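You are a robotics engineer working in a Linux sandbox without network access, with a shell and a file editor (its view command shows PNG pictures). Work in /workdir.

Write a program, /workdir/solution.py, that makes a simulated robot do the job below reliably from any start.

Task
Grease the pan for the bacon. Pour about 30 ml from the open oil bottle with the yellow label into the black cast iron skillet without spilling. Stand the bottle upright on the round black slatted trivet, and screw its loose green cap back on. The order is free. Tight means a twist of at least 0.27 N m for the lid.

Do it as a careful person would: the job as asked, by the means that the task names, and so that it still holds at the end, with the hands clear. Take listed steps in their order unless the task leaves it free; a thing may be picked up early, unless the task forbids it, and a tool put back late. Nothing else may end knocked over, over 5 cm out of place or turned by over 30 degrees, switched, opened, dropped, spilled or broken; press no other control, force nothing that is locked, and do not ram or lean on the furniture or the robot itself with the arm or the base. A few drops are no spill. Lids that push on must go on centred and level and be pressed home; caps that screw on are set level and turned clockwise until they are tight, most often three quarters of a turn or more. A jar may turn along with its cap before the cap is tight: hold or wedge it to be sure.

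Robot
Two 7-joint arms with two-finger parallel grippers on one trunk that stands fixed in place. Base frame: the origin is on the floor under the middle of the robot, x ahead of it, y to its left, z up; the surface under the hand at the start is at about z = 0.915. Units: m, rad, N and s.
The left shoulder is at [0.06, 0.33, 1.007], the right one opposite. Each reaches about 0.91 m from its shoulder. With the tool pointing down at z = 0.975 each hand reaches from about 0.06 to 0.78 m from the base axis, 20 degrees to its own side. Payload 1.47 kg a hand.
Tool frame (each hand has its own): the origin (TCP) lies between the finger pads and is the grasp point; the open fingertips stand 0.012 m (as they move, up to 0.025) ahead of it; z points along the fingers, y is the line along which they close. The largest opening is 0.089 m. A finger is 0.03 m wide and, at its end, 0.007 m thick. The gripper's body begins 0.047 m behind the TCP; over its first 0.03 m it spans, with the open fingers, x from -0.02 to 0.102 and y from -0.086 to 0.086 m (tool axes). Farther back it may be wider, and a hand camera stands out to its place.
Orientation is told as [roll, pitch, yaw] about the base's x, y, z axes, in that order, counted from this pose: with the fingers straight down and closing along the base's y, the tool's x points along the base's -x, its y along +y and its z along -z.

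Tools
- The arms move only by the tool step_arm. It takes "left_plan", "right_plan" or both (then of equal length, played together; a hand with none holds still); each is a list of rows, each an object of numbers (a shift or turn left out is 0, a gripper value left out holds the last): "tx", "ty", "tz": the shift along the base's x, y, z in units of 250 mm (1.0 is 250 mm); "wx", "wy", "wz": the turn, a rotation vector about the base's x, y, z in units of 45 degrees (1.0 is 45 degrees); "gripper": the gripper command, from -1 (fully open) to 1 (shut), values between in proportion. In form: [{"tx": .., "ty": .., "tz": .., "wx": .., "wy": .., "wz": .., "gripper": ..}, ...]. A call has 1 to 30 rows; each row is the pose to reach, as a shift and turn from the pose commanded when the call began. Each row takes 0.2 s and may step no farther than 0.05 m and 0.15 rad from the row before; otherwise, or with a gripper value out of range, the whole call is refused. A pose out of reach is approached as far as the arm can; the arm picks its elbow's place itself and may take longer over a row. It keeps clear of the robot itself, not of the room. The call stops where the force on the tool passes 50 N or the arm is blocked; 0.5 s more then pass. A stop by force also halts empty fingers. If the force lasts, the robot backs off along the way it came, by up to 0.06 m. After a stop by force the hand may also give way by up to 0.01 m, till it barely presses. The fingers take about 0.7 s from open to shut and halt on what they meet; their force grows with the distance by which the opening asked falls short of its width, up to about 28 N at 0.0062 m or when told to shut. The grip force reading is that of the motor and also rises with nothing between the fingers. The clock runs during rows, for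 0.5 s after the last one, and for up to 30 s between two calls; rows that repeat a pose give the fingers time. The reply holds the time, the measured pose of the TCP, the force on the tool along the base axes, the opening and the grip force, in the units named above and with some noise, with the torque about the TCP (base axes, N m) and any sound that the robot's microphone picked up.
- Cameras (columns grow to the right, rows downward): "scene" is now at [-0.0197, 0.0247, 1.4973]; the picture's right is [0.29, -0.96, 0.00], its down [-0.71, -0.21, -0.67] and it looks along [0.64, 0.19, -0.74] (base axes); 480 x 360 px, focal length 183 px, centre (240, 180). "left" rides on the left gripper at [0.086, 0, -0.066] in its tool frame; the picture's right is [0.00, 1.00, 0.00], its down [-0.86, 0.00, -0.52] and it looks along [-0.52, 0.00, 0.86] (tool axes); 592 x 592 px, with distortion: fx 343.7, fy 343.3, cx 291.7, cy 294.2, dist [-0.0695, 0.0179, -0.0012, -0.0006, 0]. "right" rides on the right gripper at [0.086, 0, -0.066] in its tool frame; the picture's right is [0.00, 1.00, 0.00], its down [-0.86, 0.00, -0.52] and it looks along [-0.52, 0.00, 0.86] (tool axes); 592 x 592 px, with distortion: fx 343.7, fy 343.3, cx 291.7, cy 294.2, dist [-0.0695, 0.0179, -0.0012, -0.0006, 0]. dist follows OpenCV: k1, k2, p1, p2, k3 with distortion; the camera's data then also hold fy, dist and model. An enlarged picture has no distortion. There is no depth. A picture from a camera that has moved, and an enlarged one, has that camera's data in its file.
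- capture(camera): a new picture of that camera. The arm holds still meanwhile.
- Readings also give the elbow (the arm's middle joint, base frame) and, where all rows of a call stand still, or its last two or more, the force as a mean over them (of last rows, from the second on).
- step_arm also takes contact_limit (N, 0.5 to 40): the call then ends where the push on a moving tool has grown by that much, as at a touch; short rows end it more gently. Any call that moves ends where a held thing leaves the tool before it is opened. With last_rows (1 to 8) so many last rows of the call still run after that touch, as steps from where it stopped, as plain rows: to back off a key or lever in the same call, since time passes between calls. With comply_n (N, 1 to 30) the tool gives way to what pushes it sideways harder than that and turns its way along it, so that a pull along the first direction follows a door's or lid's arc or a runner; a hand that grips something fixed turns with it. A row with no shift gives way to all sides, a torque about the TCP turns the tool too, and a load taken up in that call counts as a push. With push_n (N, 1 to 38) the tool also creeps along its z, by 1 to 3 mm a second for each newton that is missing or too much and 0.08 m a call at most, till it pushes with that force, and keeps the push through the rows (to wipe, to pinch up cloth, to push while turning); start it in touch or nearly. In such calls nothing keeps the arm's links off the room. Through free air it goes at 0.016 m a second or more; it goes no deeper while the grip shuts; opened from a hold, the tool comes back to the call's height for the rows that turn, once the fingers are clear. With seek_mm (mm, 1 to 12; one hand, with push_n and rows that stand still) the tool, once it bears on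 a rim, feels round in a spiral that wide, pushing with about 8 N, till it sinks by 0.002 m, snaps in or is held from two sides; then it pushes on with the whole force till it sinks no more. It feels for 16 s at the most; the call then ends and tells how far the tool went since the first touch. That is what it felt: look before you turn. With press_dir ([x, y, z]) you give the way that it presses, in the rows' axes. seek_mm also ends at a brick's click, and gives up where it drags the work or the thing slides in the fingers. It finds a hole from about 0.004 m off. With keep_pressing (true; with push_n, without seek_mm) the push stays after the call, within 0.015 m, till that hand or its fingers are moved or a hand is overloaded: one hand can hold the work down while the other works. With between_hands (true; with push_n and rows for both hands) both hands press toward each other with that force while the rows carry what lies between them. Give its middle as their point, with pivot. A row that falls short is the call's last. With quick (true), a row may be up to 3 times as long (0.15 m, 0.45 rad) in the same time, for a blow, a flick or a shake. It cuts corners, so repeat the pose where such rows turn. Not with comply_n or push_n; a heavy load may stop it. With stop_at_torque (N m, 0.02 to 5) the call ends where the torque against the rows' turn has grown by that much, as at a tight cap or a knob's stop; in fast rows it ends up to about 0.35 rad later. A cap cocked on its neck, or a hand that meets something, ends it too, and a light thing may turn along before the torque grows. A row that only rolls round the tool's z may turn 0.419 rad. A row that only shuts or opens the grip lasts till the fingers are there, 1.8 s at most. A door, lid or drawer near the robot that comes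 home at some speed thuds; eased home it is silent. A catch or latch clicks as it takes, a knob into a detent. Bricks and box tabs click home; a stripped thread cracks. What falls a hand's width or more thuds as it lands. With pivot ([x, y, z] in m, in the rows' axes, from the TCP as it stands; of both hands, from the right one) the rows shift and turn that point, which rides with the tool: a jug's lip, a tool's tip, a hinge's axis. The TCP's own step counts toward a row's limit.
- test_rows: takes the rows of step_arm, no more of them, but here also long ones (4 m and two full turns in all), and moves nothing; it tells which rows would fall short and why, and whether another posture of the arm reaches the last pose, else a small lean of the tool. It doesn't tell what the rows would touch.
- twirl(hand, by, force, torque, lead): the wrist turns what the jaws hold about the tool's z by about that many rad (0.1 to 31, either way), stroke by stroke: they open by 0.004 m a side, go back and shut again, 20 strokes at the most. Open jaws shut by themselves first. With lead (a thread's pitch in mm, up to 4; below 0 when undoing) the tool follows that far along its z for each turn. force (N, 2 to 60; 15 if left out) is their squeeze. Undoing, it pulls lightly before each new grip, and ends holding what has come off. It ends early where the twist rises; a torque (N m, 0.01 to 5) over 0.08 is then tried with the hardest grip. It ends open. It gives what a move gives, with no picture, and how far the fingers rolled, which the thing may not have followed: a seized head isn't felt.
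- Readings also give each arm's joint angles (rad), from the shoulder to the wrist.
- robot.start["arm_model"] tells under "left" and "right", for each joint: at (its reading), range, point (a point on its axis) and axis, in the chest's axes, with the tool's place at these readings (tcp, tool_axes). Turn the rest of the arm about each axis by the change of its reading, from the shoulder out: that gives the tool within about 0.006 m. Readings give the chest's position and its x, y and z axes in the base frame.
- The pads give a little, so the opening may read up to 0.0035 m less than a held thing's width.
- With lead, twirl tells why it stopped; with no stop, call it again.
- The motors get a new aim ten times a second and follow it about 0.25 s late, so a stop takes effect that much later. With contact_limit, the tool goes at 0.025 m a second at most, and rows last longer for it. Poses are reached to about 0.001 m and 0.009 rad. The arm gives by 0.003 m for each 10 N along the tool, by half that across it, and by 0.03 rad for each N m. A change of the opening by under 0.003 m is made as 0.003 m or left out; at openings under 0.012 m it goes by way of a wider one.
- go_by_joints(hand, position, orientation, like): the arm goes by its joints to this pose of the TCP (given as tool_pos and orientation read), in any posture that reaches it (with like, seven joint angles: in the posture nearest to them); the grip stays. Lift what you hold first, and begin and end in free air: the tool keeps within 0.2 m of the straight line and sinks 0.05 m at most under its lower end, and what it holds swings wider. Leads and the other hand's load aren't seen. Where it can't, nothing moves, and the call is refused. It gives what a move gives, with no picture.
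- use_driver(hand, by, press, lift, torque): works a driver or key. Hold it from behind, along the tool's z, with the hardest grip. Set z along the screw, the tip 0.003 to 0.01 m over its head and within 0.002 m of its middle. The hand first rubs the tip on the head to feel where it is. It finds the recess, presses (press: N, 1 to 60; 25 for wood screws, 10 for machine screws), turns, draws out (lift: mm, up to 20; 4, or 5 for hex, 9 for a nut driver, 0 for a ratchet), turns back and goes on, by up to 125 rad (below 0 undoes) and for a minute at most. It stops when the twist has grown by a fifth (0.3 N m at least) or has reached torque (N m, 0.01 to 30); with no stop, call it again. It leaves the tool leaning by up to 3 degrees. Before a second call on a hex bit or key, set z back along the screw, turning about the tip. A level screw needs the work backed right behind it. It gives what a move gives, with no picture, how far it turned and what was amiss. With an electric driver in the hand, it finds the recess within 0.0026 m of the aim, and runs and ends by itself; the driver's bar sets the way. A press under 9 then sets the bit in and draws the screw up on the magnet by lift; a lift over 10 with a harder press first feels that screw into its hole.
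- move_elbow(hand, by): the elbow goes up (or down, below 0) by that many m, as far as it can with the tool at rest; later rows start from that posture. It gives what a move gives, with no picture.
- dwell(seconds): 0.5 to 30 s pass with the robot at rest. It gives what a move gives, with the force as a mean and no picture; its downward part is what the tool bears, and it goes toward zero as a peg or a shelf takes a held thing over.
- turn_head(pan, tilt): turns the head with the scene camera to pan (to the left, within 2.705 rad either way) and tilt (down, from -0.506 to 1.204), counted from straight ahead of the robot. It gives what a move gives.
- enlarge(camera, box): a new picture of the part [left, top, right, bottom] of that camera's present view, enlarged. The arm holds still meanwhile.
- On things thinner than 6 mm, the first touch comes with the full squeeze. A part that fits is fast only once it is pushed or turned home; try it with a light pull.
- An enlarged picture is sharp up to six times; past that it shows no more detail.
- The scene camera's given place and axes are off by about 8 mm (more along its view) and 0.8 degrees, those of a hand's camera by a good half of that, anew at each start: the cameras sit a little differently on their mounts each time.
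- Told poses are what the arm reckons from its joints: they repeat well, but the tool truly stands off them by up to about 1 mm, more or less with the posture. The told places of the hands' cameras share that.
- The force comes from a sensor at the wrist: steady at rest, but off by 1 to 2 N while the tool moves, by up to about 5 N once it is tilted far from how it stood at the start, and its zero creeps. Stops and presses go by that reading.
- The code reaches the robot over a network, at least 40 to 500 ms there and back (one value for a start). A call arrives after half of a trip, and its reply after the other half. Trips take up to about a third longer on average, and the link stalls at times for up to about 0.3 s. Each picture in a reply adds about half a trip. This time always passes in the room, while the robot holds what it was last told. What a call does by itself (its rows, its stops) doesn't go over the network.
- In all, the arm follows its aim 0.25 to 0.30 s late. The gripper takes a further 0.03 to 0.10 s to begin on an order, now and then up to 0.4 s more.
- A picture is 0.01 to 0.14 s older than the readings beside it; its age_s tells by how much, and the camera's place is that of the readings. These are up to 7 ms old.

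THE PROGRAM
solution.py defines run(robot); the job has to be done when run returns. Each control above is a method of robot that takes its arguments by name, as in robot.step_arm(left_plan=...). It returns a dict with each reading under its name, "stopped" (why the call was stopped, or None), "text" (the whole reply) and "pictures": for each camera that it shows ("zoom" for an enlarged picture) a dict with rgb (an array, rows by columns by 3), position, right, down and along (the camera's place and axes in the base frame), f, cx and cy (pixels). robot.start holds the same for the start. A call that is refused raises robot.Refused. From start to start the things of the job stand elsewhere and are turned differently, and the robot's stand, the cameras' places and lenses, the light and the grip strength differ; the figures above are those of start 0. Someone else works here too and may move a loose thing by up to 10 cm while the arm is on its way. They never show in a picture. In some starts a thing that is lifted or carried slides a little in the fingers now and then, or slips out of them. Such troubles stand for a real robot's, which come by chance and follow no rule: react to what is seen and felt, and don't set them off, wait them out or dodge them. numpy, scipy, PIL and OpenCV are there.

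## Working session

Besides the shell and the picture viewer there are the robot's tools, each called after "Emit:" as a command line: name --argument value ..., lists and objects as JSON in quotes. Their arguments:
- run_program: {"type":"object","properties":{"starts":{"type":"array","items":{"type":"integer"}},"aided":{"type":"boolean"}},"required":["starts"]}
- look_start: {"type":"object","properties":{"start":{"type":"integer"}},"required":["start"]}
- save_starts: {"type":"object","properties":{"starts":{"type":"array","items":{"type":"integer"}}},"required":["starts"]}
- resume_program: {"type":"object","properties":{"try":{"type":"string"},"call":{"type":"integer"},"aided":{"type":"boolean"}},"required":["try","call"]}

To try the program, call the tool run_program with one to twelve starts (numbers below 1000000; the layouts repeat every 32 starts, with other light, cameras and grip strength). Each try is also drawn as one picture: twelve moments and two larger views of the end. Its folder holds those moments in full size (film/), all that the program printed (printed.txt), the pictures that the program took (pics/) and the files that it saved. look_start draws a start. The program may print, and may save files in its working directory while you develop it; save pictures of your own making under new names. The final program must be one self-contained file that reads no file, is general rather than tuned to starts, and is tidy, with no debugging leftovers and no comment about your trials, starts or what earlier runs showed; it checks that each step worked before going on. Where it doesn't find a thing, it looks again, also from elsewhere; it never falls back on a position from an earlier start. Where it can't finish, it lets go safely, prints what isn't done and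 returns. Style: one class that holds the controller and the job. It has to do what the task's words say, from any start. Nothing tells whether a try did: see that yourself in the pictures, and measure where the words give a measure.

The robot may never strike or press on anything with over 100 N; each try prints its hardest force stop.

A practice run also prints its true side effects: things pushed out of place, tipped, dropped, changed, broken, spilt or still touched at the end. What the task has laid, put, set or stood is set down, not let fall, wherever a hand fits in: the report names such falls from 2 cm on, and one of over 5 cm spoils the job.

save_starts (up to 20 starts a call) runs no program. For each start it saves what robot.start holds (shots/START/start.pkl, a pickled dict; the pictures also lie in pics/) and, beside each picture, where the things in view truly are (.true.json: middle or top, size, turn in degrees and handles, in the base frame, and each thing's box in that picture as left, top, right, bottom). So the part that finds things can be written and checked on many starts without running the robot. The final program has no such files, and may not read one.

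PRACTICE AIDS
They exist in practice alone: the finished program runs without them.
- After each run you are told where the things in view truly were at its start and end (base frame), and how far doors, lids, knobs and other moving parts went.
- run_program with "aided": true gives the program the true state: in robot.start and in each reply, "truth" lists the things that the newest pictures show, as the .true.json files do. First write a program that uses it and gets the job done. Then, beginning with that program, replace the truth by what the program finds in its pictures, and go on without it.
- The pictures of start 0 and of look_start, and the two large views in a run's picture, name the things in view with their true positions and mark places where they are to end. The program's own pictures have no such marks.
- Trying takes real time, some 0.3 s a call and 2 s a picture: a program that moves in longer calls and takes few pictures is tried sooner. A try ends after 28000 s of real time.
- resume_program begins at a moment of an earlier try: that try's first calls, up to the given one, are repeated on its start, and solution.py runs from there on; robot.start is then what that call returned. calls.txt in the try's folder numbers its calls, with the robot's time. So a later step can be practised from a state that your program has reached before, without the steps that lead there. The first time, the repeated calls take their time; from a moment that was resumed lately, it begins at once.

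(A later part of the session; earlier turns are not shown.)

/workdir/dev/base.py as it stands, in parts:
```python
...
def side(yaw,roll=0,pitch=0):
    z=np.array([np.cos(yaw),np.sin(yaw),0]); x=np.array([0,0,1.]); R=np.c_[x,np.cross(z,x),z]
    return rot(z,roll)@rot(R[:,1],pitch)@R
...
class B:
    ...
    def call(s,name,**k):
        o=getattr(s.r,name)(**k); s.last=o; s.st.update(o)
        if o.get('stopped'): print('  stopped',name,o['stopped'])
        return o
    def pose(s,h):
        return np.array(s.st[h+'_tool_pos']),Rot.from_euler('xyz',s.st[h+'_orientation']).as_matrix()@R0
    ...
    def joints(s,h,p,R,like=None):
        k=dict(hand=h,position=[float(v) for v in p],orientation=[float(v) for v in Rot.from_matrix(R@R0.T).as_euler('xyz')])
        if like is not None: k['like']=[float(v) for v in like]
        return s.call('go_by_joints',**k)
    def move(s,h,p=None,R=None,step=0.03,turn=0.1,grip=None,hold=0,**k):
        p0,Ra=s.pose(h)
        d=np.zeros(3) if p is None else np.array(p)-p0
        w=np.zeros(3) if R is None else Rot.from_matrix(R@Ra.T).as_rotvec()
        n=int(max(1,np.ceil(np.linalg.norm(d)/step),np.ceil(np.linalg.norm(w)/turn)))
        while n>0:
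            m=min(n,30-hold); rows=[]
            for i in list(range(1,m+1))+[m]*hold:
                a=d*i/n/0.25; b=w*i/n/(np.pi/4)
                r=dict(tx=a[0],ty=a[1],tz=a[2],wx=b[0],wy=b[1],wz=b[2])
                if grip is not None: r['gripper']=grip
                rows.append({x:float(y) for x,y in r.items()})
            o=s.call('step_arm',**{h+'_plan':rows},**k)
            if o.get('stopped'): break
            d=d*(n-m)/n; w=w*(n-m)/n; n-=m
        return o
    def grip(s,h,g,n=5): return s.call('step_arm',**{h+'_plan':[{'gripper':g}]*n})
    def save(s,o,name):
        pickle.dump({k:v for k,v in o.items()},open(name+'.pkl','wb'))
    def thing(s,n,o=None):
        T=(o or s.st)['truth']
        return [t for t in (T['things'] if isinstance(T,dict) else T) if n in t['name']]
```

View /workdir/runs/003_start0/film.png

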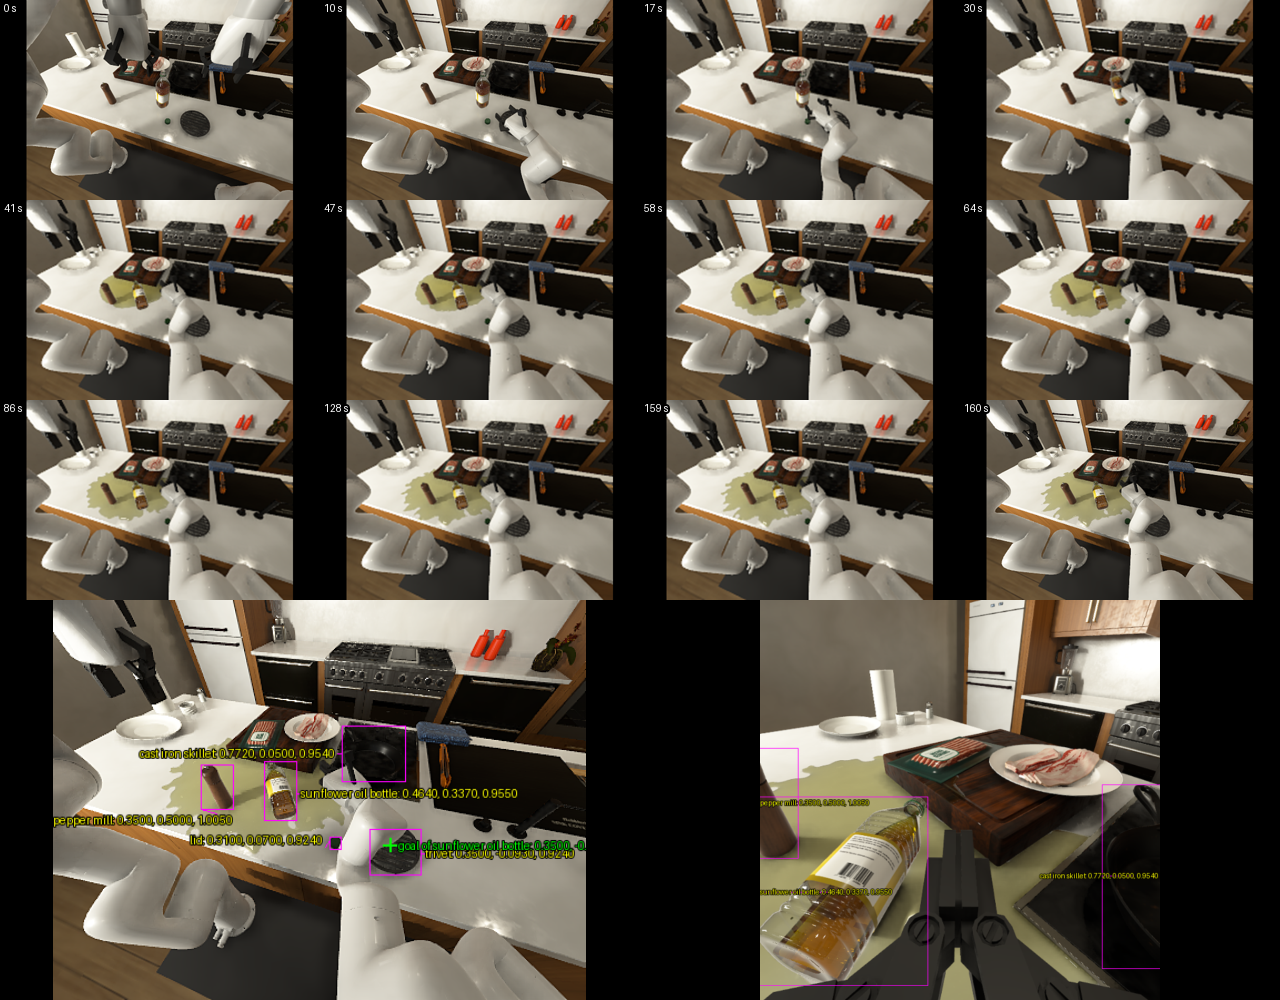

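```bash
cd /workdir/runs/003_start0; python3 - <<'E'
from PIL import Image
W=Image.new('RGB',(592*2+480,592))
W.paste(Image.open('pics/005_right.png'),(0,0));W.paste(Image.open('pics/009_right.png'),(592,0));W.paste(Image.open('pics/007_zoom.png'),(1184,0))
W.save('/workdir/dev/v.png')
E
python3 -c "
import pickle;o=pickle.load(open('side1.pkl','rb'));print(o['text'],o['taken'])"
```

```text
taken 
```

View /workdir/dev/v.png

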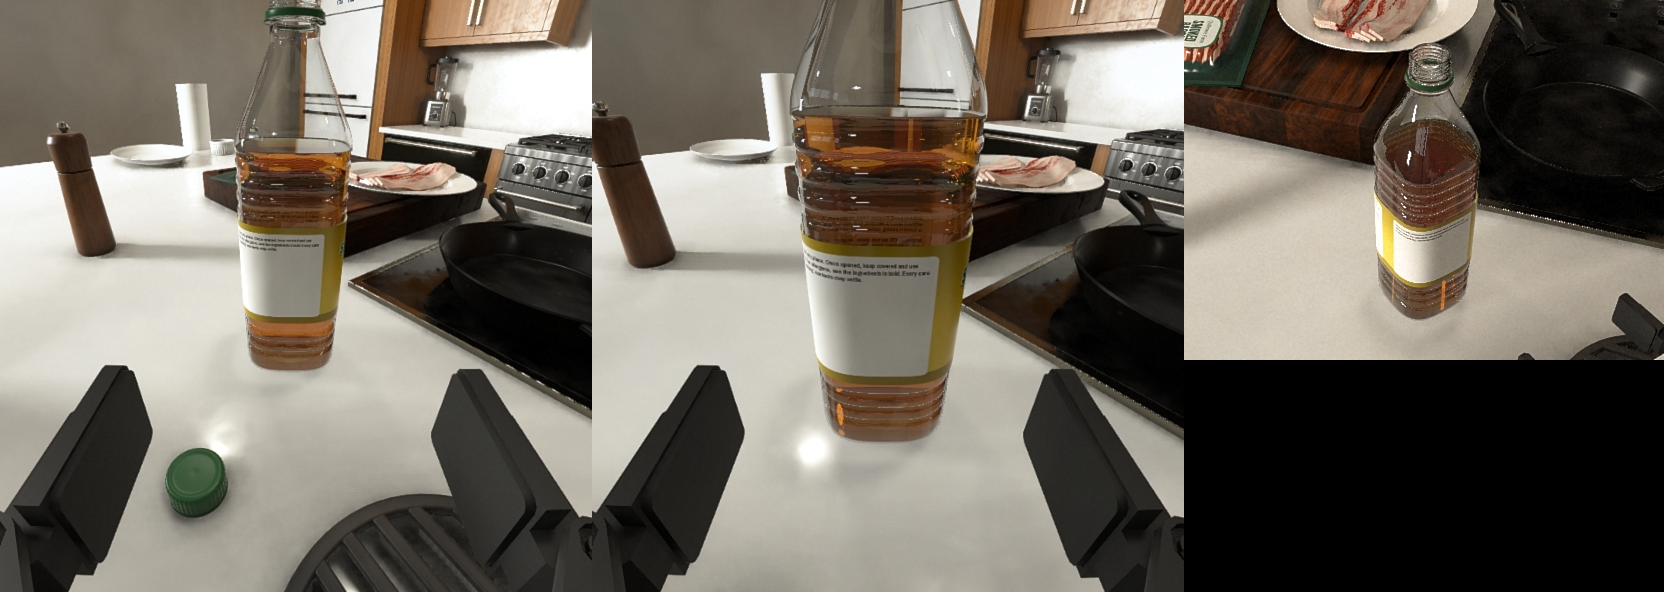

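```bash
cd /workdir; python3 - <<'E'
s=open('dev/base.py').read()
s=s.replace("""            d=d*(n-m)/n; w=w*(n-m)/n; n-=m
        return o""","""            d=d*(n-m)/n; w=w*(n-m)/n; n-=m
        for l in o['text'].split('\\n'):
            if 'reach' in l: print('  ',l)
        if p is not None and not o.get('stopped') and np.linalg.norm(s.pose(h)[0]-p)>0.006: s.show(h); raise RuntimeError('short')
        return o
    def show(s,h,tag=''):
        o=s.st; print(tag,o['time_s'],'p',o[h+'_tool_pos'],'q',o[h+'_joint angles'],'el',o[h+'_elbow'],'F',o[h+'_wrist_force'],'T',o[h+'_ft_torque'],'w',o[h+'_width'],o[h+'_gripper_force'])
    def weigh(s,h,sec,tag=''):
        o=s.call('dwell',seconds=sec); print(tag,sec,o['time_s'],o[h+'_mean force'],o[h+'_ft_torque']); return o
    def snap(s,cam,name,box=None):
        o=s.call('capture',camera=cam) if box is None else s.call('enlarge',camera=cam,box=box)
        pic=list(o['pictures'].values())[0]
        pickle.dump(dict(pic=pic,truth=o.get('truth'),st={k:v for k,v in s.st.items() if k not in('pictures','truth','text')}),open(name+'.pkl','wb')); return pic""")
s+='''
def look(pos,at,up=None):
    """tool pose that puts the hand camera at pos looking at `at`, camera on top"""
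    a=np.array(at,float)-pos; a/=np.linalg.norm(a)
    yaw=np.arctan2(a[1],a[0]); el=np.arcsin(a[2])
    R=side(yaw,0,el+np.radians(31.26))
    return np.array(pos)-R@[0.086,0,-0.066],R
'''
open('dev/base.py','w').write(s)
E
cat > dev/e2.py <<'E'
def run(robot):
    b=B(robot)
    t=b.thing('bottle')[0]; c=np.array(t['centre']); yaw=np.radians(t['yaw'])
    k=b.thing('skillet')[0]; a=np.radians(k['yaw']); bowl=np.array(k['centre'])-0.058*np.array([np.cos(a),np.sin(a),0])
    o=b.move('left',[0.25,0.5,1.35])
    b.move('right',[0.35,-0.25,1.35])
    z=np.array([np.cos(yaw),np.sin(yaw),0])
    b.joints('right',[0.45,-0.1,1.25],side(1.4),[0.2,-0.1,0,2.0,1.9,1.3,-2.4]); b.show('right')
    p=c-0.2*z; p[2]=1.2
    b.move('right',p,side(yaw)); b.show('right')
    p[2]=1.04
    b.move('right',p,side(yaw)); b.show('right'); b.snap('right','far')
    p=c-0.09*z; p[2]=1.025
    b.move('right',p,side(yaw)); b.show('right'); b.snap('right','near')
    p=c.copy(); p[2]=1.025
    b.move('right',p,side(yaw),step=0.01,contact_limit=3); b.show('right'); b.snap('right','in')
    for i in range(3): b.weigh('right',2,'empty')
    b.grip('right',1); b.show('right'); b.snap('right','held')
    b.move('right',p+[0,0,0.08],side(yaw),step=0.01); b.show('right')
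    for sec in [0.5,0.5,0.5,2,2,2,2,5,5,5,10,10,10,30,30]: b.weigh('right',sec)
    b.snap('right','lifted'); print(b.thing('bottle'))
    y=np.radians(50); zz=np.array([np.cos(y),np.sin(y),0]); u=np.array([np.sin(y),-np.cos(y),0])
    p=bowl-0.18*u; p[2]=1.11
    b.move('right',p,side(y),step=0.02,turn=0.06); b.show('right')
    for i in range(2): b.weigh('right',5,'upright')
    b.snap('right','up0'); o=b.snap('scene','s0')
    for th in [30,50,60,64,68,70,72,74,76,78,80,82]:
        b.move('right',p,side(y,np.radians(th)),turn=0.06)
        b.weigh('right',4,'tilt %d'%th); 
        if th>=60: b.snap('right','t%d'%th); b.snap('scene','s%d'%th,[205,115,305,190])
    b.show('right')
    b.move('right',p,side(y),turn=0.1); b.show('right')
    for i in range(2): b.weigh('right',5,'upright')
    b.snap('right','up1'); print(b.st['truth'])
E
cat dev/base.py dev/e2.py > solution.py
```

```text
(no output)
```

Emit:
run_program --starts '[2]' --aided true

```text
start 2: the program crashed; ended at 165 s after 33 calls; force stops 0; side effects: oil tipped; oil is still touched; picture: runs/004_start2/film.png
truly, at the start (base frame, m): sunflower oil bottle middle [0.454, 0.197, 1.051], turned 109.0 degrees; cast iron skillet middle [0.965, -0.213, 0.954], turned -6.0 degrees; trivet top [0.567, -0.331, 0.933], turned 133.0 degrees; lid middle [0.46, -0.13, 0.924], turned -90.0 degrees; pepper mill middle [0.5, 0.3, 1.005], turned -90.0 degrees
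truly, at the end (base frame, m): sunflower oil bottle middle [0.75, -0.056, 1.047], turned 40.0 degrees; cast iron skillet middle [0.965, -0.213, 0.954], turned -6.0 degrees; trivet top [0.567, -0.331, 0.933], turned 133.0 degrees; bacon rasher middle [1.009, 0.089, 0.991]; bacon rasher middle [1.009, 0.101, 0.99]; bacon rasher middle [1.01, 0.113, 0.988]; white bacon plate middle [1.004, 0.129, 0.984], turned -90.0 degrees; bacon rasher middle [1.011, 0.124, 0.983]; lid middle [0.46, -0.13, 0.924], turned -90.0 degrees; trivet middle [0.567, -0.331, 0.924], turned 133.0 degrees; bacon rasher middle [1.0, 0.17, 0.982]; bacon rasher middle [0.996, 0.177, 0.986]; walnut chopping board middle [0.979, 0.251, 0.943], turned -91.0 degrees
 -0.264, 1.2441] F [0.6, 0.7, 0.7] T [-0.1, -0.05, 0.12] w 0.0888 0.1
 18.9 p [0.4541, 0.1965, 1.0257] q [0.471, 0.517, 0.134, 1.754, 1.686, 1.332, -2.288] el [0.226, -0.2369, 1.2359] F [0.2, 0.3, 0.3] T [-0.04, -0.03, 0.06] w 0.0888 0.1
empty 2 22.0 [0.36, 0.53, 0.34] [-0.02, -0.03, 0.06]
empty 2 24.7 [0.39, 0.53, 0.34] [-0.06, -0.04, 0.05]
empty 2 27.5 [0.41, 0.51, 0.31] [-0.07, -0.04, 0.09]
 29.4 p [0.4546, 0.1957, 1.026] q [0.468, 0.518, 0.134, 1.754, 1.689, 1.335, -2.292] el [0.227, -0.2379, 1.2359] F [0.6, -2.2, 3.0] T [-0.05, 0.04, 0.11] w 0.0716 24.8
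 32.7 p [0.4533, 0.1992, 1.1093] q [0.501, 0.4, 0.105, 1.709, 1.676, 1.323, -2.126] el [0.1989, -0.247, 1.2568] F [0.3, 2.2, 3.1] T [-0.02, -0.1, 0.11] w 0.0712 26.0
 0.5 33.9 [0.85, 2.65, 3.5] [-0.03, -0.05, 0.15]
 0.5 35.2 [0.85, 2.64, 3.51] [0.01, -0.05, 0.09]
 0.5 36.4 [0.85, 2.64, 3.48] [-0.01, -0.06, 0.12]
 2 39.1 [0.87, 2.6, 3.49] [-0.03, -0.06, 0.14]
 2 41.9 [0.85, 2.57, 3.5] [-0.01, -0.05, 0.11]
 2 44.8 [0.81, 2.56, 3.52] [-0.01, -0.04, 0.14]
 2 47.6 [0.78, 2.59, 3.52] [-0.02, -0.04, 0.13]
 5 53.4 [0.81, 2.59, 3.51] [-0.01, -0.02, 0.12]
 5 59.1 [0.82, 2.55, 3.51] [-0.01, -0.04, 0.13]
 5 64.8 [0.79, 2.54, 3.5] [-0.01, -0.04, 0.12]
 10 75.5 [0.83, 2.46, 3.47] [-0.05, -0.03, 0.11]
 10 86.3 [0.79, 2.39, 3.48] [-0.03, -0.04, 0.13]
 10 97.1 [0.77, 2.31, 3.44] [-0.03, -0.04, 0.13]
 30 127.8 [0.79, 2.28, 3.4] [-0.04, -0.03, 0.1]
 30 158.6 [0.82, 2.16, 3.38] [-0.08, -0.02, 0.1]
[{'name': 'sunflower oil bottle', 'centre': [0.453, 0.198, 1.052], 'size': [0.08, 0.08, 0.273], 'yaw': 105.0, 'tilt': 0, 'foot_top_z': [0.915, 1.188]}]
 164.6 p [0.7656, -0.0835, 1.1089] q [0.237, 0.454, -0.082, 1.614, 2.096, 0.885, -2.183] el [0.232, -0.2931, 1.2469] F [-7.2, 6.4, -1.2] T [1.44, 1.25, 0.62] w 0.0756 26.3
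Traceback (most recent call last):
  File "solution.py", line 87, in run
    b.move('right',p,side(y),step=0.02,turn=0.06); b.show('right')
    ~~~~~~^^^^^^^^^^^^^^^^^^^^^^^^^^^^^^^^^^^^^^^
  File "solution.py", line 41, in move
    if p is not None and not o.get('stopped') and np.linalg.norm(s.pose(h)[0]-p)>0.006: s.show(h); raise RuntimeError('short')
                                                                                                   ^^^^^^^^^^^^^^^^^^^^^^^^^^^
RuntimeError: short
```

```bash
cd /workdir/runs/004_start2; head -7 printed.txt; python3 - <<'E'
from PIL import Image
import pickle
W=Image.new('RGB',(592*3,592))
for i,n in enumerate(['in','held','lifted']):
    W.paste(Image.fromarray(pickle.load(open(n+'.pkl','rb'))['pic']['rgb']),(i*592,0))
W.save('/workdir/dev/v.png')
E
```

```text
 8.2 p [0.4503, -0.1002, 1.2497] q [0.143, -0.431, -0.112, 2.288, 1.587, 1.356, -1.864] el [-0.0129, -0.3461, 1.295] F [0.7, 0.8, 0.0] T [-0.01, -0.01, 0.1] w 0.0888 0.1
 10.2 p [0.5191, 0.0085, 1.1999] q [0.232, 0.279, -0.072, 1.646, 1.525, 1.733, -1.93] el [0.189, -0.3031, 1.2741] F [0.2, 0.6, 0.3] T [-0.05, -0.03, 0.07] w 0.0888 0.1
 12.2 p [0.5183, 0.0075, 1.0405] q [0.216, 0.459, -0.051, 1.803, 1.492, 1.71, -2.271] el [0.233, -0.2952, 1.246] F [0.5, 0.5, 0.3] T [-0.04, -0.03, 0.11] w 0.0888 0.1
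 14.2 p [0.4836, 0.1122, 1.0246] q [0.356, 0.475, 0.052, 1.819, 1.599, 1.499, -2.292] el [0.2279, -0.264, 1.2441] F [0.6, 0.7, 0.7] T [-0.1, -0.05, 0.12] w 0.0888 0.1
 18.9 p [0.4541, 0.1965, 1.0257] q [0.471, 0.517, 0.134, 1.754, 1.686, 1.332, -2.288] el [0.226, -0.2369, 1.2359] F [0.2, 0.3, 0.3] T [-0.04, -0.03, 0.06] w 0.0888 0.1
```

View /workdir/dev/v.png

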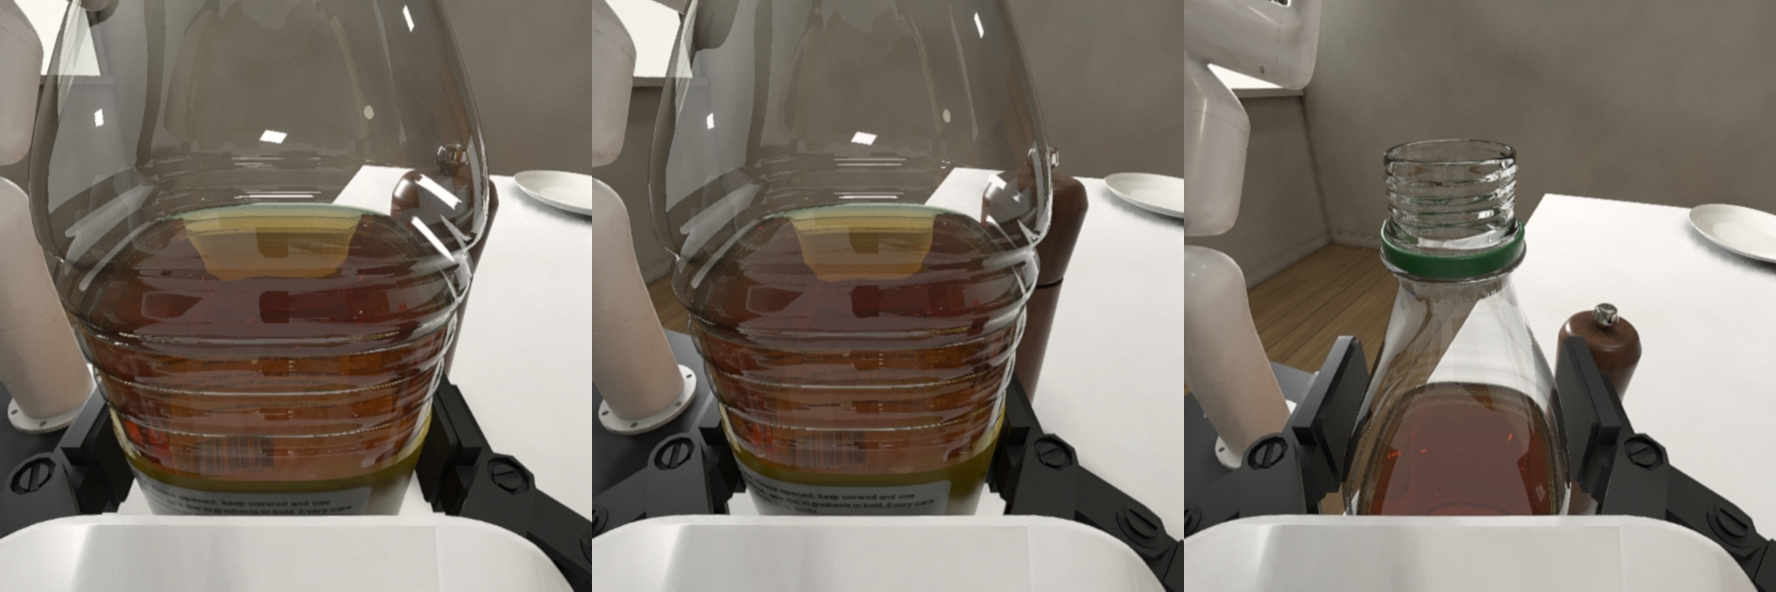

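```bash
cd /workdir; cat >> dev/base.py <<'E'
import warnings; warnings.filterwarnings('ignore')
def approach(b,h=0.11,depth=0.0):
    t=b.thing('bottle')[0]; c=np.array(t['centre']); yaw=np.radians((t['yaw']-45)%90+45)
    b.move('left',[0.25,0.5,1.35])
    b.move('right',[0.35,-0.25,1.35])
    z=np.array([np.cos(yaw),np.sin(yaw),0])
    b.joints('right',[0.45,-0.2,1.3],side(1.4),[0.2,-0.1,0,2.0,1.9,1.3,-2.4])
    p=c-0.15*z; p[2]=1.3
    b.move('right',p,side(yaw))
    p[2]=0.915+h
    b.move('right',p,side(yaw))
    print(b.thing('bottle'))
    b.snap('right','near'); c=np.array(b.thing('bottle')[0]['centre'])
    p=c+depth*z; p[2]=0.915+h
    b.move('right',p,side(yaw),step=0.01,contact_limit=3); b.show('right')
    return p,yaw
E
cat > dev/e3.py <<'E'
def run(robot):
    b=B(robot)
    p,yaw=approach(b)
    b.weigh('right',1,'empty')
    b.grip('right',1); b.show('right')
    for dz in [0.002,0.004,0.007,0.01,0.015,0.02,0.03]:
        b.move('right',p+[0,0,dz],side(yaw),step=0.005,hold=3); o=b.st; print(dz,o['right_mean force'],o['right_width'],o['right_gripper_force'],b.thing('bottle')[0]['centre'], o['text'].split('\n')[-1][:100])
    b.snap('right','l'); print(b.thing('bottle'))
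E
cat dev/base.py dev/e3.py > solution.py
```

```text
(no output)
```

Emit:
run_program --starts '[2,4,5,34]' --aided true

```text
start 2: the program ran to its end; ended at 37 s after 17 calls; force stops 0; side effects: oil is still touched; picture: runs/005_start2/film.png
truly, at the start (base frame, m): sunflower oil bottle middle [0.454, 0.197, 1.051], turned 109.0 degrees; cast iron skillet middle [0.965, -0.213, 0.954], turned -6.0 degrees; trivet top [0.567, -0.331, 0.933], turned 133.0 degrees; lid middle [0.46, -0.13, 0.924], turned -90.0 degrees; pepper mill middle [0.5, 0.3, 1.005], turned -90.0 degrees
truly, at the end (base frame, m): sunflower oil bottle middle [0.453, 0.199, 1.081], turned 109.0 degrees; cast iron skillet middle [0.965, -0.213, 0.954], turned -6.0 degrees; trivet top [0.567, -0.331, 0.933], turned 133.0 degrees; pepper mill middle [0.5, 0.3, 1.005], turned -90.0 degrees; lid middle [0.46, -0.13, 0.924], turned -90.0 degrees
[{'name': 'sunflower oil bottle', 'centre': [0.454, 0.197, 1.051], 'size': [0.08, 0.08, 0.273], 'yaw': 109.0, 'tilt': 0, 'foot_top_z': [0.915, 1.188]}]
 20.7 p [0.454, 0.1968, 1.0244] q [0.271, 0.548, 0.387, 1.752, 1.602, 1.234, -2.292] el [0.2421, -0.259, 1.232] F [0.5, 0.6, 0.5] T [-0.06, -0.04, 0.11] w 0.0888 0.1
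empty 1 22.5 [0.46, 0.59, 0.37] [-0.07, -0.05, 0.1]
 24.6 p [0.4545, 0.1959, 1.0247] q [0.269, 0.545, 0.389, 1.758, 1.607, 1.234, -2.3] el [0.241, -0.26, 1.2319] F [2.1, -0.6, 3.0] T [0.07, -0.03, 0.08] w 0.0712 26.6
0.002 [1.66, -0.53, -2.64] 0.0712 26.3 [0.452, 0.2, 1.052] head pan, tilt: [-0.136, 0.653]
0.004 [0.51, 0.6, -7.67] 0.0708 26.6 [0.453, 0.199, 1.056] head pan, tilt: [-0.136, 0.653]
0.007 [0.44, 0.62, -7.51] 0.0708 26.0 [0.454, 0.199, 1.06] head pan, tilt: [-0.136, 0.653]
0.01 [0.39, 0.66, -7.64] 0.0712 25.8 [0.453, 0.198, 1.061] head pan, tilt: [-0.136, 0.653]
0.015 [0.37, 0.66, -7.72] 0.0712 25.8 [0.453, 0.199, 1.066] head pan, tilt: [-0.136, 0.653]
0.02 [0.39, 0.67, -7.6] 0.0708 26.2 [0.453, 0.199, 1.072] head pan, tilt: [-0.136, 0.653]
0.03 [0.4, 0.64, -7.58] 0.0712 26.1 [0.453, 0.199, 1.081] head pan, tilt: [-0.136, 0.653]
[{'name': 'sunflower oil bottle', 'centre': [0.453, 0.199, 1.081], 'size': [0.08, 0.08, 0.273], 'yaw': 109.0, 'tilt': 0, 'foot_top_z': [0.945, 1.218]}]

start 4: the program ran to its end; ended at 33 s after 17 calls; force stops 0; side effects: oil is still touched; picture: runs/005_start4/film.png
truly, at the start (base frame, m): sunflower oil bottle middle [0.385, 0.035, 1.051], turned -92.0 degrees; cast iron skillet middle [0.803, -0.036, 0.954], turned -176.0 degrees; trivet top [0.411, -0.178, 0.933], turned -82.0 degrees; lid middle [0.31, 0.02, 0.924], turned -90.0 degrees; trivet middle [0.411, -0.178, 0.924], turned -82.0 degrees
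truly, at the end (base frame, m): sunflower oil bottle middle [0.385, 0.037, 1.081], turned -92.0 degrees; cast iron skillet middle [0.803, -0.036, 0.954], turned -176.0 degrees; trivet top [0.411, -0.178, 0.933], turned -82.0 degrees; lid middle [0.31, 0.02, 0.924], turned -90.0 degrees; trivet middle [0.411, -0.178, 0.924], turned -82.0 degrees; pepper mill middle [0.35, 0.45, 1.005], turned -90.0 degrees
truly, parts that move: soap pump slides from 0 (shut) to 14 (open) mm: -0 at the start, -0 to -0 on the way, -0 at the end; disposer button slides from 0 (shut) to 6 (open) mm: -0 at the start, -0 to -0 on the way, -0 at the end; soap spout collar turns from 0 (shut) to 60 (open) degrees: 0 at the start, 0 to 0 on the way, 0 at the end
[{'name': 'sunflower oil bottle', 'centre': [0.385, 0.035, 1.051], 'size': [0.08, 0.08, 0.273], 'yaw': -92.0, 'tilt': 0, 'foot_top_z': [0.915, 1.188]}]
 18.8 p [0.3844, 0.0353, 1.0253] q [0.068, -0.117, 0.344, 2.573, 1.951, 1.323, -2.501] el [0.0729, -0.3111, 1.3039] F [0.4, -0.4, -0.3] T [0.04, -0.02, 0.08] w 0.0888 0.1
empty 1 20.5 [0.39, -0.35, -0.2] [0.03, -0.02, 0.08]
 22.3 p [0.3847, 0.0342, 1.0256] q [0.066, -0.115, 0.34, 2.574, 1.951, 1.332, -2.506] el [0.074, -0.3111, 1.304] F [-0.4, -2.0, 2.9] T [0.09, 0.01, 0.04] w 0.0724 21.2
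0.002 [0.39, -1.45, -1.72] 0.0724 20.8 [0.385, 0.036, 1.052] head pan, tilt: [-0.257, 0.761]
0.004 [0.45, -0.2, -6.86] 0.0724 19.7 [0.385, 0.037, 1.054] head pan, tilt: [-0.257, 0.761]
0.007 [0.54, 0.07, -6.66] 0.0724 20.7 [0.385, 0.036, 1.059] head pan, tilt: [-0.257, 0.761]
0.01 [0.5, -0.38, -7.17] 0.0724 20.2 [0.385, 0.036, 1.061] head pan, tilt: [-0.257, 0.761]
0.015 [0.61, -0.37, -6.98] 0.0724 20.7 [0.385, 0.036, 1.066] head pan, tilt: [-0.257, 0.761]
0.02 [0.58, -0.08, -7.0] 0.0724 20.5 [0.385, 0.037, 1.071] head pan, tilt: [-0.257, 0.761]
0.03 [0.55, -0.29, -6.63] 0.0724 21.1 [0.385, 0.037, 1.081] head pan, tilt: [-0.257, 0.761]
[{'name': 'sunflower oil bottle', 'centre': [0.385, 0.037, 1.081], 'size': [0.08, 0.08, 0.273], 'yaw': -92.0, 'tilt': 0, 'foot_top_z': [0.944, 1.217]}]

start 5: the program ran to its end; ended at 38 s after 17 calls; force stops 0; side effects: oil is still touched; picture: runs/005_start5/film.png
truly, at the start (base frame, m): sunflower oil bottle middle [0.388, 0.231, 1.051], turned -91.0 degrees; cast iron skillet middle [0.756, -0.004, 0.954], turned 171.0 degrees; trivet top [0.412, -0.149, 0.933], turned -91.0 degrees; soap pump middle [0.534, -0.512, 1.053], slid to -0.0 (shut 0.0, open 0.014); soap spout collar middle [0.534, -0.496, 1.031], turned to 0.0 degrees (shut 0.0, open 60.0); lid middle [0.31, 0.07, 0.924], turned -90.0 degrees; trivet middle [0.412, -0.149, 0.924], turned -91.0 degrees; disposer button middle [0.528, -0.392, 0.933], slid to -0.0 (shut 0.0, open 0.006); pepper mill middle [0.35, 0.5, 1.005], turned -90.0 degrees
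truly, at the end (base frame, m): sunflower oil bottle middle [0.388, 0.234, 1.081], turned -92.0 degrees; cast iron skillet middle [0.756, -0.004, 0.954], turned 171.0 degrees; trivet top [0.412, -0.149, 0.933], turned -91.0 degrees; lid middle [0.31, 0.07, 0.924], turned -90.0 degrees; pepper mill middle [0.35, 0.5, 1.005], turned -90.0 degrees; trivet middle [0.412, -0.149, 0.924], turned -91.0 degrees
truly, parts that move: soap pump slides from 0 (shut) to 14 (open) mm: -0 at the start, -0 to -0 on the way, -0 at the end; soap spout collar turns from 0 (shut) to 60 (open) degrees: 0 at the start, 0 to 0 on the way, 0 at the end; disposer button slides from 0 (shut) to 6 (open) mm: -0 at the start, -0 to -0 on the way, -0 at the end
[{'name': 'sunflower oil bottle', 'centre': [0.388, 0.231, 1.051], 'size': [0.08, 0.08, 0.273], 'yaw': -91.0, 'tilt': 0, 'foot_top_z': [0.915, 1.188]}]
 23.1 p [0.3885, 0.2302, 1.0251] q [0.22, 0.332, 0.674, 2.077, 2.194, 0.873, -2.672] el [0.1839, -0.2689, 1.271] F [0.4, -0.5, -0.1] T [0.0, -0.11, 0.09] w 0.0887 0.2
empty 1 24.8 [0.4, -0.57, -0.03] [-0.02, -0.11, 0.08]
 26.7 p [0.3885, 0.2298, 1.0257] q [0.218, 0.332, 0.674, 2.075, 2.18, 0.873, -2.66] el [0.1839, -0.2689, 1.271] F [-0.9, -3.5, 2.5] T [0.04, -0.05, 0.1] w 0.0724 26.4
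0.002 [-0.85, -3.65, 1.67] 0.0724 26.6 [0.389, 0.233, 1.052] head pan, tilt: [0.035, 0.824]
0.004 [0.52, -0.69, -6.55] 0.0721 26.5 [0.388, 0.235, 1.054] head pan, tilt: [0.035, 0.824]
0.007 [0.56, -0.53, -6.94] 0.0721 26.3 [0.388, 0.234, 1.059] head pan, tilt: [0.035, 0.824]
0.01 [0.44, -0.37, -7.3] 0.0721 26.5 [0.388, 0.234, 1.061] head pan, tilt: [0.035, 0.824]
0.015 [0.31, -0.08, -7.49] 0.0721 26.3 [0.388, 0.233, 1.066] head pan, tilt: [0.035, 0.824]
0.02 [0.33, -0.28, -7.53] 0.0721 26.1 [0.389, 0.234, 1.071] head pan, tilt: [0.035, 0.824]
0.03 [0.42, -0.22, -7.02] 0.0721 26.2 [0.388, 0.234, 1.081] head pan, tilt: [0.035, 0.824]
[{'name': 'sunflower oil bottle', 'centre': [0.388, 0.234, 1.081], 'size': [0.08, 0.08, 0.273], 'yaw': -92.0, 'tilt': 0, 'foot_top_z': [0.944, 1.218]}]

start 34: the program ran to its end; ended at 33 s after 17 calls; force stops 0; side effects: oil is still touched; picture: runs/005_start34/film.png
truly, at the start (base frame, m): sunflower oil bottle middle [0.454, 0.197, 1.051], turned 109.0 degrees; cast iron skillet middle [0.965, -0.213, 0.954], turned -6.0 degrees; trivet top [0.567, -0.331, 0.933], turned 133.0 degrees; lid middle [0.46, -0.13, 0.924], turned -90.0 degrees; pepper mill middle [0.5, 0.3, 1.005], turned -90.0 degrees
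truly, at the end (base frame, m): sunflower oil bottle middle [0.454, 0.198, 1.082], turned 109.0 degrees; cast iron skillet middle [0.965, -0.213, 0.954], turned -6.0 degrees; trivet top [0.567, -0.331, 0.933], turned 133.0 degrees; pepper mill middle [0.5, 0.3, 1.005], turned -90.0 degrees; lid middle [0.46, -0.13, 0.924], turned -90.0 degrees
[{'name': 'sunflower oil bottle', 'centre': [0.454, 0.197, 1.051], 'size': [0.08, 0.08, 0.273], 'yaw': 109.0, 'tilt': 0, 'foot_top_z': [0.915, 1.188]}]
 19.2 p [0.4545, 0.1971, 1.0243] q [0.272, 0.546, 0.387, 1.756, 1.607, 1.23, -2.306] el [0.241, -0.259, 1.2321] F [0.5, 0.4, 0.3] T [-0.03, -0.02, 0.07] w 0.0889 0.1
empty 1 20.7 [0.13, 0.19, 0.39] [-0.05, -0.03, 0.01]
 22.8 p [0.4547, 0.1961, 1.0244] q [0.271, 0.545, 0.386, 1.756, 1.604, 1.232, -2.302] el [0.241, -0.259, 1.2319] F [2.0, -2.1, 0.6] T [0.04, -0.28, -0.01] w 0.0714 27.0
0.002 [0.79, 0.13, -6.05] 0.0714 27.3 [0.453, 0.199, 1.052] head pan, tilt: [-0.073, 0.7]
0.004 [0.48, 0.17, -7.92] 0.0714 27.0 [0.453, 0.199, 1.057] head pan, tilt: [-0.073, 0.7]
0.007 [0.27, -0.05, -8.17] 0.0714 26.8 [0.454, 0.199, 1.059] head pan, tilt: [-0.073, 0.7]
0.01 [0.29, 0.14, -7.75] 0.0714 26.4 [0.453, 0.199, 1.063] head pan, tilt: [-0.073, 0.7]
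0.015 [0.11, 0.33, -7.83] 0.0714 26.9 [0.453, 0.199, 1.066] head pan, tilt: [-0.073, 0.7]
0.02 [0.8, 0.1, -7.94] 0.0714 26.4 [0.454, 0.198, 1.072] head pan, tilt: [-0.073, 0.7]
0.03 [0.51, 0.22, -7.71] 0.0714 26.7 [0.454, 0.198, 1.082] head pan, tilt: [-0.073, 0.7]
[{'name': 'sunflower oil bottle', 'centre': [0.454, 0.198, 1.082], 'size': [0.08, 0.08, 0.273], 'yaw': 109.0, 'tilt': 0, 'foot_top_z': [0.946, 1.219]}]
```

```bash
cd /workdir; sed -n 8,16p runs/004_start2/calls.txt; echo; sed -n 6,12p runs/005_start2/calls.txt
cat > dev/e4.py <<'E'
def run(robot):
    b=B(robot); p,R=b.pose('right'); b.show('right')
    b.move('right',p+[0,0,0.08],R,step=0.01); b.show('right'); print(b.thing('bottle'))
    for sec in [0.5,0.5,0.5,2,2,2,2,5,5,5,10,10,10,30,30]: b.weigh('right',sec)
    print(b.thing('bottle'))
E
cat dev/base.py dev/e4.py > solution.py
```

```text
8 14.4 s capture
9 18.9 s step_arm
10 19.2 s capture
11 22.0 s dwell
12 24.7 s dwell
13 27.5 s dwell
14 29.4 s step_arm
15 29.7 s capture
16 32.7 s step_arm

6 13.8 s capture
7 20.7 s step_arm
8 22.5 s dwell
9 24.6 s step_arm
10 26.2 s step_arm
11 27.8 s step_arm
12 29.4 s step_arm
```

Emit:
resume_program --try "005_start2" --call 9 --aided true

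```text
start 2: the program ran to its end; ended at 153 s after 16 calls; force stops 0; side effects: oil is still touched; picture: runs/006_start2/film.png
truly, at the start (base frame, m): sunflower oil bottle middle [0.454, 0.197, 1.051], turned 109.0 degrees; cast iron skillet middle [0.965, -0.213, 0.954], turned -6.0 degrees; trivet top [0.567, -0.331, 0.933], turned 133.0 degrees; lid middle [0.46, -0.13, 0.924], turned -90.0 degrees; pepper mill middle [0.5, 0.3, 1.005], turned -90.0 degrees
truly, at the end (base frame, m): sunflower oil bottle middle [0.453, 0.199, 1.131], turned 109.0 degrees; cast iron skillet middle [0.965, -0.213, 0.954], turned -6.0 degrees; trivet top [0.567, -0.331, 0.933], turned 133.0 degrees; pepper mill middle [0.5, 0.3, 1.005], turned -90.0 degrees; lid middle [0.46, -0.13, 0.924], turned -90.0 degrees
 24.6 p [0.4546, 0.1962, 1.0249] q [0.269, 0.545, 0.389, 1.758, 1.607, 1.234, -2.3] el [0.2409, -0.26, 1.2321] F [2.1, -0.6, 3.0] T [0.07, -0.03, 0.08] w 0.0712 26.1
 27.2 p [0.4537, 0.1969, 1.1043] q [0.258, 0.422, 0.403, 1.721, 1.592, 1.229, -2.138] el [0.2131, -0.2679, 1.2541] F [0.6, 0.4, -7.8] T [-0.03, -0.02, 0.11] w 0.0708 26.5
[{'name': 'sunflower oil bottle', 'centre': [0.453, 0.199, 1.131], 'size': [0.08, 0.08, 0.273], 'yaw': 109.0, 'tilt': 0, 'foot_top_z': [0.994, 1.268]}]
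 0.5 28.5 [0.53, 0.62, -7.68] [-0.05, -0.03, 0.14]
 0.5 29.7 [0.55, 0.6, -7.7] [-0.05, -0.03, 0.13]
 0.5 30.9 [0.53, 0.6, -7.68] [-0.03, -0.02, 0.1]
 2 33.7 [0.55, 0.62, -7.67] [-0.05, -0.03, 0.11]
 2 36.4 [0.55, 0.62, -7.67] [-0.06, -0.03, 0.1]
 2 39.2 [0.57, 0.6, -7.67] [-0.04, -0.02, 0.09]
 2 41.9 [0.54, 0.57, -7.66] [-0.06, -0.03, 0.14]
 5 47.8 [0.51, 0.58, -7.65] [-0.06, -0.03, 0.1]
 5 53.5 [0.54, 0.61, -7.66] [-0.05, -0.02, 0.11]
 5 59.2 [0.55, 0.59, -7.67] [-0.07, -0.03, 0.11]
 10 70.0 [0.55, 0.58, -7.7] [-0.05, -0.02, 0.15]
 10 80.7 [0.58, 0.5, -7.71] [-0.06, -0.02, 0.12]
 10 91.4 [0.53, 0.49, -7.72] [-0.06, -0.03, 0.09]
 30 122.2 [0.57, 0.46, -7.8] [-0.05, -0.02, 0.1]
 30 152.9 [0.62, 0.42, -7.83] [-0.03, -0.02, 0.09]
[{'name': 'sunflower oil bottle', 'centre': [0.453, 0.199, 1.131], 'size': [0.08, 0.08, 0.273], 'yaw': 109.0, 'tilt': 0, 'foot_top_z': [0.994, 1.268]}]
```

```bash
cd /workdir; cat > dev/e4.py <<'E'
def run(robot):
    b=B(robot); p,R=b.pose('right'); b.show('right')
    for dz in [0.002,0.004,0.007,0.01,0.015,0.02,0.03,0.04,0.05,0.06,0.08]:
        b.move('right',p+[0,0,dz],R,step=0.005,hold=3); o=b.st; print(dz,o['right_mean force'],o['right_width'],o['right_gripper_force'],b.thing('bottle')[0]['centre'], o['text'].split('\n')[-1][:100])
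E
cat dev/base.py dev/e4.py > solution.py
```

```text
(no output)
```

Emit:
resume_program --try "004_start2" --call 15 --aided true

```text
start 2: the program ran to its end; ended at 50 s after 11 calls; force stops 0; side effects: oil is still touched; picture: runs/007_start2/film.png
truly, at the start (base frame, m): sunflower oil bottle middle [0.454, 0.197, 1.051], turned 109.0 degrees; cast iron skillet middle [0.965, -0.213, 0.954], turned -6.0 degrees; trivet top [0.567, -0.331, 0.933], turned 133.0 degrees; lid middle [0.46, -0.13, 0.924], turned -90.0 degrees; pepper mill middle [0.5, 0.3, 1.005], turned -90.0 degrees
truly, at the end (base frame, m): sunflower oil bottle middle [0.455, 0.195, 1.062], turned 104.0 degrees; cast iron skillet middle [0.965, -0.213, 0.954], turned -6.0 degrees; trivet top [0.567, -0.331, 0.933], turned 133.0 degrees; pepper mill middle [0.5, 0.3, 1.005], turned -90.0 degrees; lid middle [0.46, -0.13, 0.924], turned -90.0 degrees
 29.7 p [0.4547, 0.1959, 1.0261] q [0.468, 0.518, 0.134, 1.754, 1.689, 1.335, -2.292] el [0.2269, -0.238, 1.2361] F [0.9, -1.9, 3.0] T [-0.04, -0.03, 0.15] w 0.0712 24.8
0.002 [1.84, -0.96, -0.97] 0.0712 25.3 [0.453, 0.198, 1.052] head pan, tilt: [-0.136, 0.653]
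0.004 [0.39, 0.61, -7.68] 0.0712 24.2 [0.453, 0.198, 1.055] head pan, tilt: [-0.136, 0.653]
0.007 [0.42, 0.61, -7.54] 0.0712 24.6 [0.454, 0.198, 1.06] head pan, tilt: [-0.136, 0.653]
0.01 [0.43, 0.66, -7.63] 0.0712 24.3 [0.453, 0.197, 1.062] head pan, tilt: [-0.136, 0.653]
0.015 [0.53, 0.64, -7.62] 0.0712 24.6 [0.454, 0.198, 1.067] head pan, tilt: [-0.136, 0.653]
0.02 [0.35, 0.64, -7.48] 0.0712 24.7 [0.454, 0.197, 1.071] head pan, tilt: [-0.136, 0.653]
0.03 [0.51, 0.56, -7.58] 0.0712 24.3 [0.455, 0.197, 1.076] head pan, tilt: [-0.136, 0.653]
0.04 [0.32, 0.61, -7.7] 0.0712 24.6 [0.454, 0.197, 1.086] head pan, tilt: [-0.136, 0.653]
0.05 [0.6, 1.54, -3.06] 0.0708 26.1 [0.454, 0.195, 1.052] head pan, tilt: [-0.136, 0.653]
0.06 [0.48, 0.55, -7.53] 0.0708 25.5 [0.455, 0.195, 1.057] head pan, tilt: [-0.136, 0.653]
0.08 [0.5, 0.64, -7.57] 0.0708 25.6 [0.455, 0.195, 1.062] head pan, tilt: [-0.136, 0.653]
```

```bash
cd /workdir; cat > dev/e5.py <<'E'
def run(robot):
    b=B(robot); p,R=b.pose('right')
    b.move('right',p+[0,0,0.08],R,step=0.01); b.show('right'); b.snap('right','lifted'); print(b.thing('bottle'))
    k=b.thing('skillet')[0]; a=np.radians(k['yaw']); bowl=np.array(k['centre'])-0.058*np.array([np.cos(a),np.sin(a),0])
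    y=np.radians(50); zz=np.array([np.cos(y),np.sin(y),0]); u=np.array([np.sin(y),-np.cos(y),0])
    p=bowl-0.18*u; p[2]=1.13
    b.move('right',p,side(y),step=0.02,turn=0.06); b.show('right')
    b.weigh('right',2,'upright');b.weigh('right',2,'upright')
    b.snap('right','up0'); o=b.snap('scene','s0'); print(b.thing('bottle'))
    for th in [30,0,45,0,50,0]:
        b.move('right',p,side(y,np.radians(th)),turn=0.1)
        b.weigh('right',1,'tilt %d'%th); b.weigh('right',2,'tilt %d'%th); 
    for th in [50,60,64,68,70,72,74,76,78]:
        b.move('right',p,side(y,np.radians(th)),turn=0.06)
        for i in range(3): b.weigh('right',1,'tilt %d'%th); 
        if th>=60: b.snap('right','t%d'%th); b.snap('scene','s%d'%th,[205,115,305,190])
    b.show('right'); print(b.st['truth'])
    b.move('right',p,side(y),turn=0.1); b.show('right')
    for i in range(2): b.weigh('right',2,'upright')
    b.snap('right','up1'); b.snap('scene','send',[205,115,305,190]); print(b.thing('bottle'))
E
cat dev/base.py dev/e5.py > solution.py
```

```text
(no output)
```

Emit:
resume_program --try "005_start2" --call 9 --aided true

```text
start 2: the program ran to its end; ended at 156 s after 82 calls; force stops 0; side effects: oil is still touched; picture: runs/008_start2/film.png
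truly, at the start (base frame, m): sunflower oil bottle middle [0.454, 0.197, 1.051], turned 109.0 degrees; cast iron skillet middle [0.965, -0.213, 0.954], turned -6.0 degrees; trivet top [0.567, -0.331, 0.933], turned 133.0 degrees; lid middle [0.46, -0.13, 0.924], turned -90.0 degrees; pepper mill middle [0.5, 0.3, 1.005], turned -90.0 degrees
truly, at the end (base frame, m): sunflower oil bottle middle [0.771, -0.09, 1.147], turned 46.0 degrees; cast iron skillet middle [0.965, -0.213, 0.954], turned -6.0 degrees; trivet top [0.567, -0.331, 0.933], turned 133.0 degrees; bacon rasher middle [1.008, 0.089, 0.991]; bacon rasher middle [1.008, 0.1, 0.99]; bacon rasher middle [1.01, 0.113, 0.988]; white bacon plate middle [1.003, 0.129, 0.984], turned -90.0 degrees; bacon rasher middle [1.011, 0.123, 0.983]; lid middle [0.46, -0.13, 0.924], turned -90.0 degrees; trivet middle [0.567, -0.331, 0.924], turned 133.0 degrees; bacon rasher middle [1.0, 0.17, 0.982]; bacon rasher middle [0.996, 0.177, 0.986]; walnut chopping board middle [0.978, 0.251, 0.943], turned -91.0 degrees
3
[{'name': 'sunflower oil bottle', 'centre': [0.784, -0.104, 1.134], 'size': [0.08, 0.08, 0.273], 'yaw': 50.0, 'tilt': 78, 'foot_top_z': [1.065, 1.203]}, {'name': 'cast iron skillet', 'centre': [0.965, -0.213, 0.954], 'size': [0.399, 0.285, 0.063], 'yaw': -6.0, 'tilt': 0, 'foot_top_z': [0.923, 0.986], 'handles': [[1.104, -0.228, 0.973]]}, {'name': 'trivet', 'top': [0.567, -0.331, 0.933], 'size': [0.122, 0.122], 'yaw': 133.0}, {'name': 'bacon rasher', 'centre': [1.008, 0.089, 0.991], 'corners': [[1.122, 0.082, 1.002], [1.12, 0.102, 1.003], [0.899, 0.104, 1.004], [0.902, 0.077, 0.995]], 'top_z': 1.006}, {'name': 'bacon rasher', 'centre': [1.008, 0.1, 0.99], 'corners': [[1.126, 0.096, 1.0], [1.123, 0.118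, 1.004], [0.896, 0.116, 1.003], [0.893, 0.094, 0.999]], 'top_z': 1.005}, {'name': 'bacon rasher', 'centre': [1.01, 0.113, 0.988], 'corners': [[1.128, 0.107, 0.999], [1.123, 0.131, 1.0], [0.894, 0.123, 1.0], [0.891, 0.101, 0.997]], 'top_z': 1.002}, {'name': 'white bacon plate', 'centre': [1.003, 0.129, 0.984], 'size': [0.27, 0.27, 0.024], 'yaw': -90.0, 'tilt': 0, 'foot_top_z': [0.972, 0.996]}, {'name': 'bacon rasher', 'centre': [1.011, 0.123, 0.983], 'corners': [[1.127, 0.118, 0.995], [1.127, 0.143, 0.995], [0.897, 0.134, 0.993], [0.898, 0.109, 0.994]], 'top_z': 0.998}, {'name': 'lid', 'centre': [0.46, -0.13, 0.924], 'size': [0.037, 0.037, 0.018], 'yaw': -90.0, 'tilt': 0, 'foot_top_z': [0.915, 0.933]}, {'name': 'trivet', 'centre': [0.567, -0.331, 0.924], 'size': [0.18, 0.18, 0.018], 'yaw': 133.0, 'tilt': 0, 'foot_top_z': [0.915, 0.933]}, {'name': 'bacon rasher', 'centre': [1.0, 0.17, 0.982], 'corners': [[1.091, 0.157, 0.987], [1.091, 0.178, 0.993], [0.912, 0.181, 0.994], [0.908, 0.152, 0.992]], 'top_z': 0.997}, {'name': 'bacon rasher', 'centre': [0.996, 0.177, 0.986], 'corners': [[1.08, 0.159, 0.987], [1.083, 0.182, 0.995], [0.913, 0.184, 0.997], [0.91, 0.157, 0.997]], 'top_z': 1.001}, {'name': 'walnut chopping board', 'centre': [0.978, 0.251, 0.943], 'size': [0.416, 0.442, 0.057], 'yaw': -91.0, 'tilt': 0, 'foot_top_z': [0.915, 0.972]}]
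 149.6 p [0.7705, -0.0909, 1.1304] q [0.044, 0.435, 0.169, 1.574, 1.998, 0.754, -2.22] el [0.23, -0.314, 1.2509] F [0.5, 0.5, -8.0] T [0.01, -0.02, 0.03] w 0.0708 25.4
upright 2 152.4 [0.28, 0.37, -8.14] [0.04, -0.03, 0.0]
upright 2 155.1 [0.26, 0.37, -8.11] [0.01, -0.01, -0.01]
[{'name': 'sunflower oil bottle', 'centre': [0.771, -0.09, 1.147], 'size': [0.08, 0.08, 0.273], 'yaw': 46.0, 'tilt': 0, 'foot_top_z': [1.01, 1.284]}]
```

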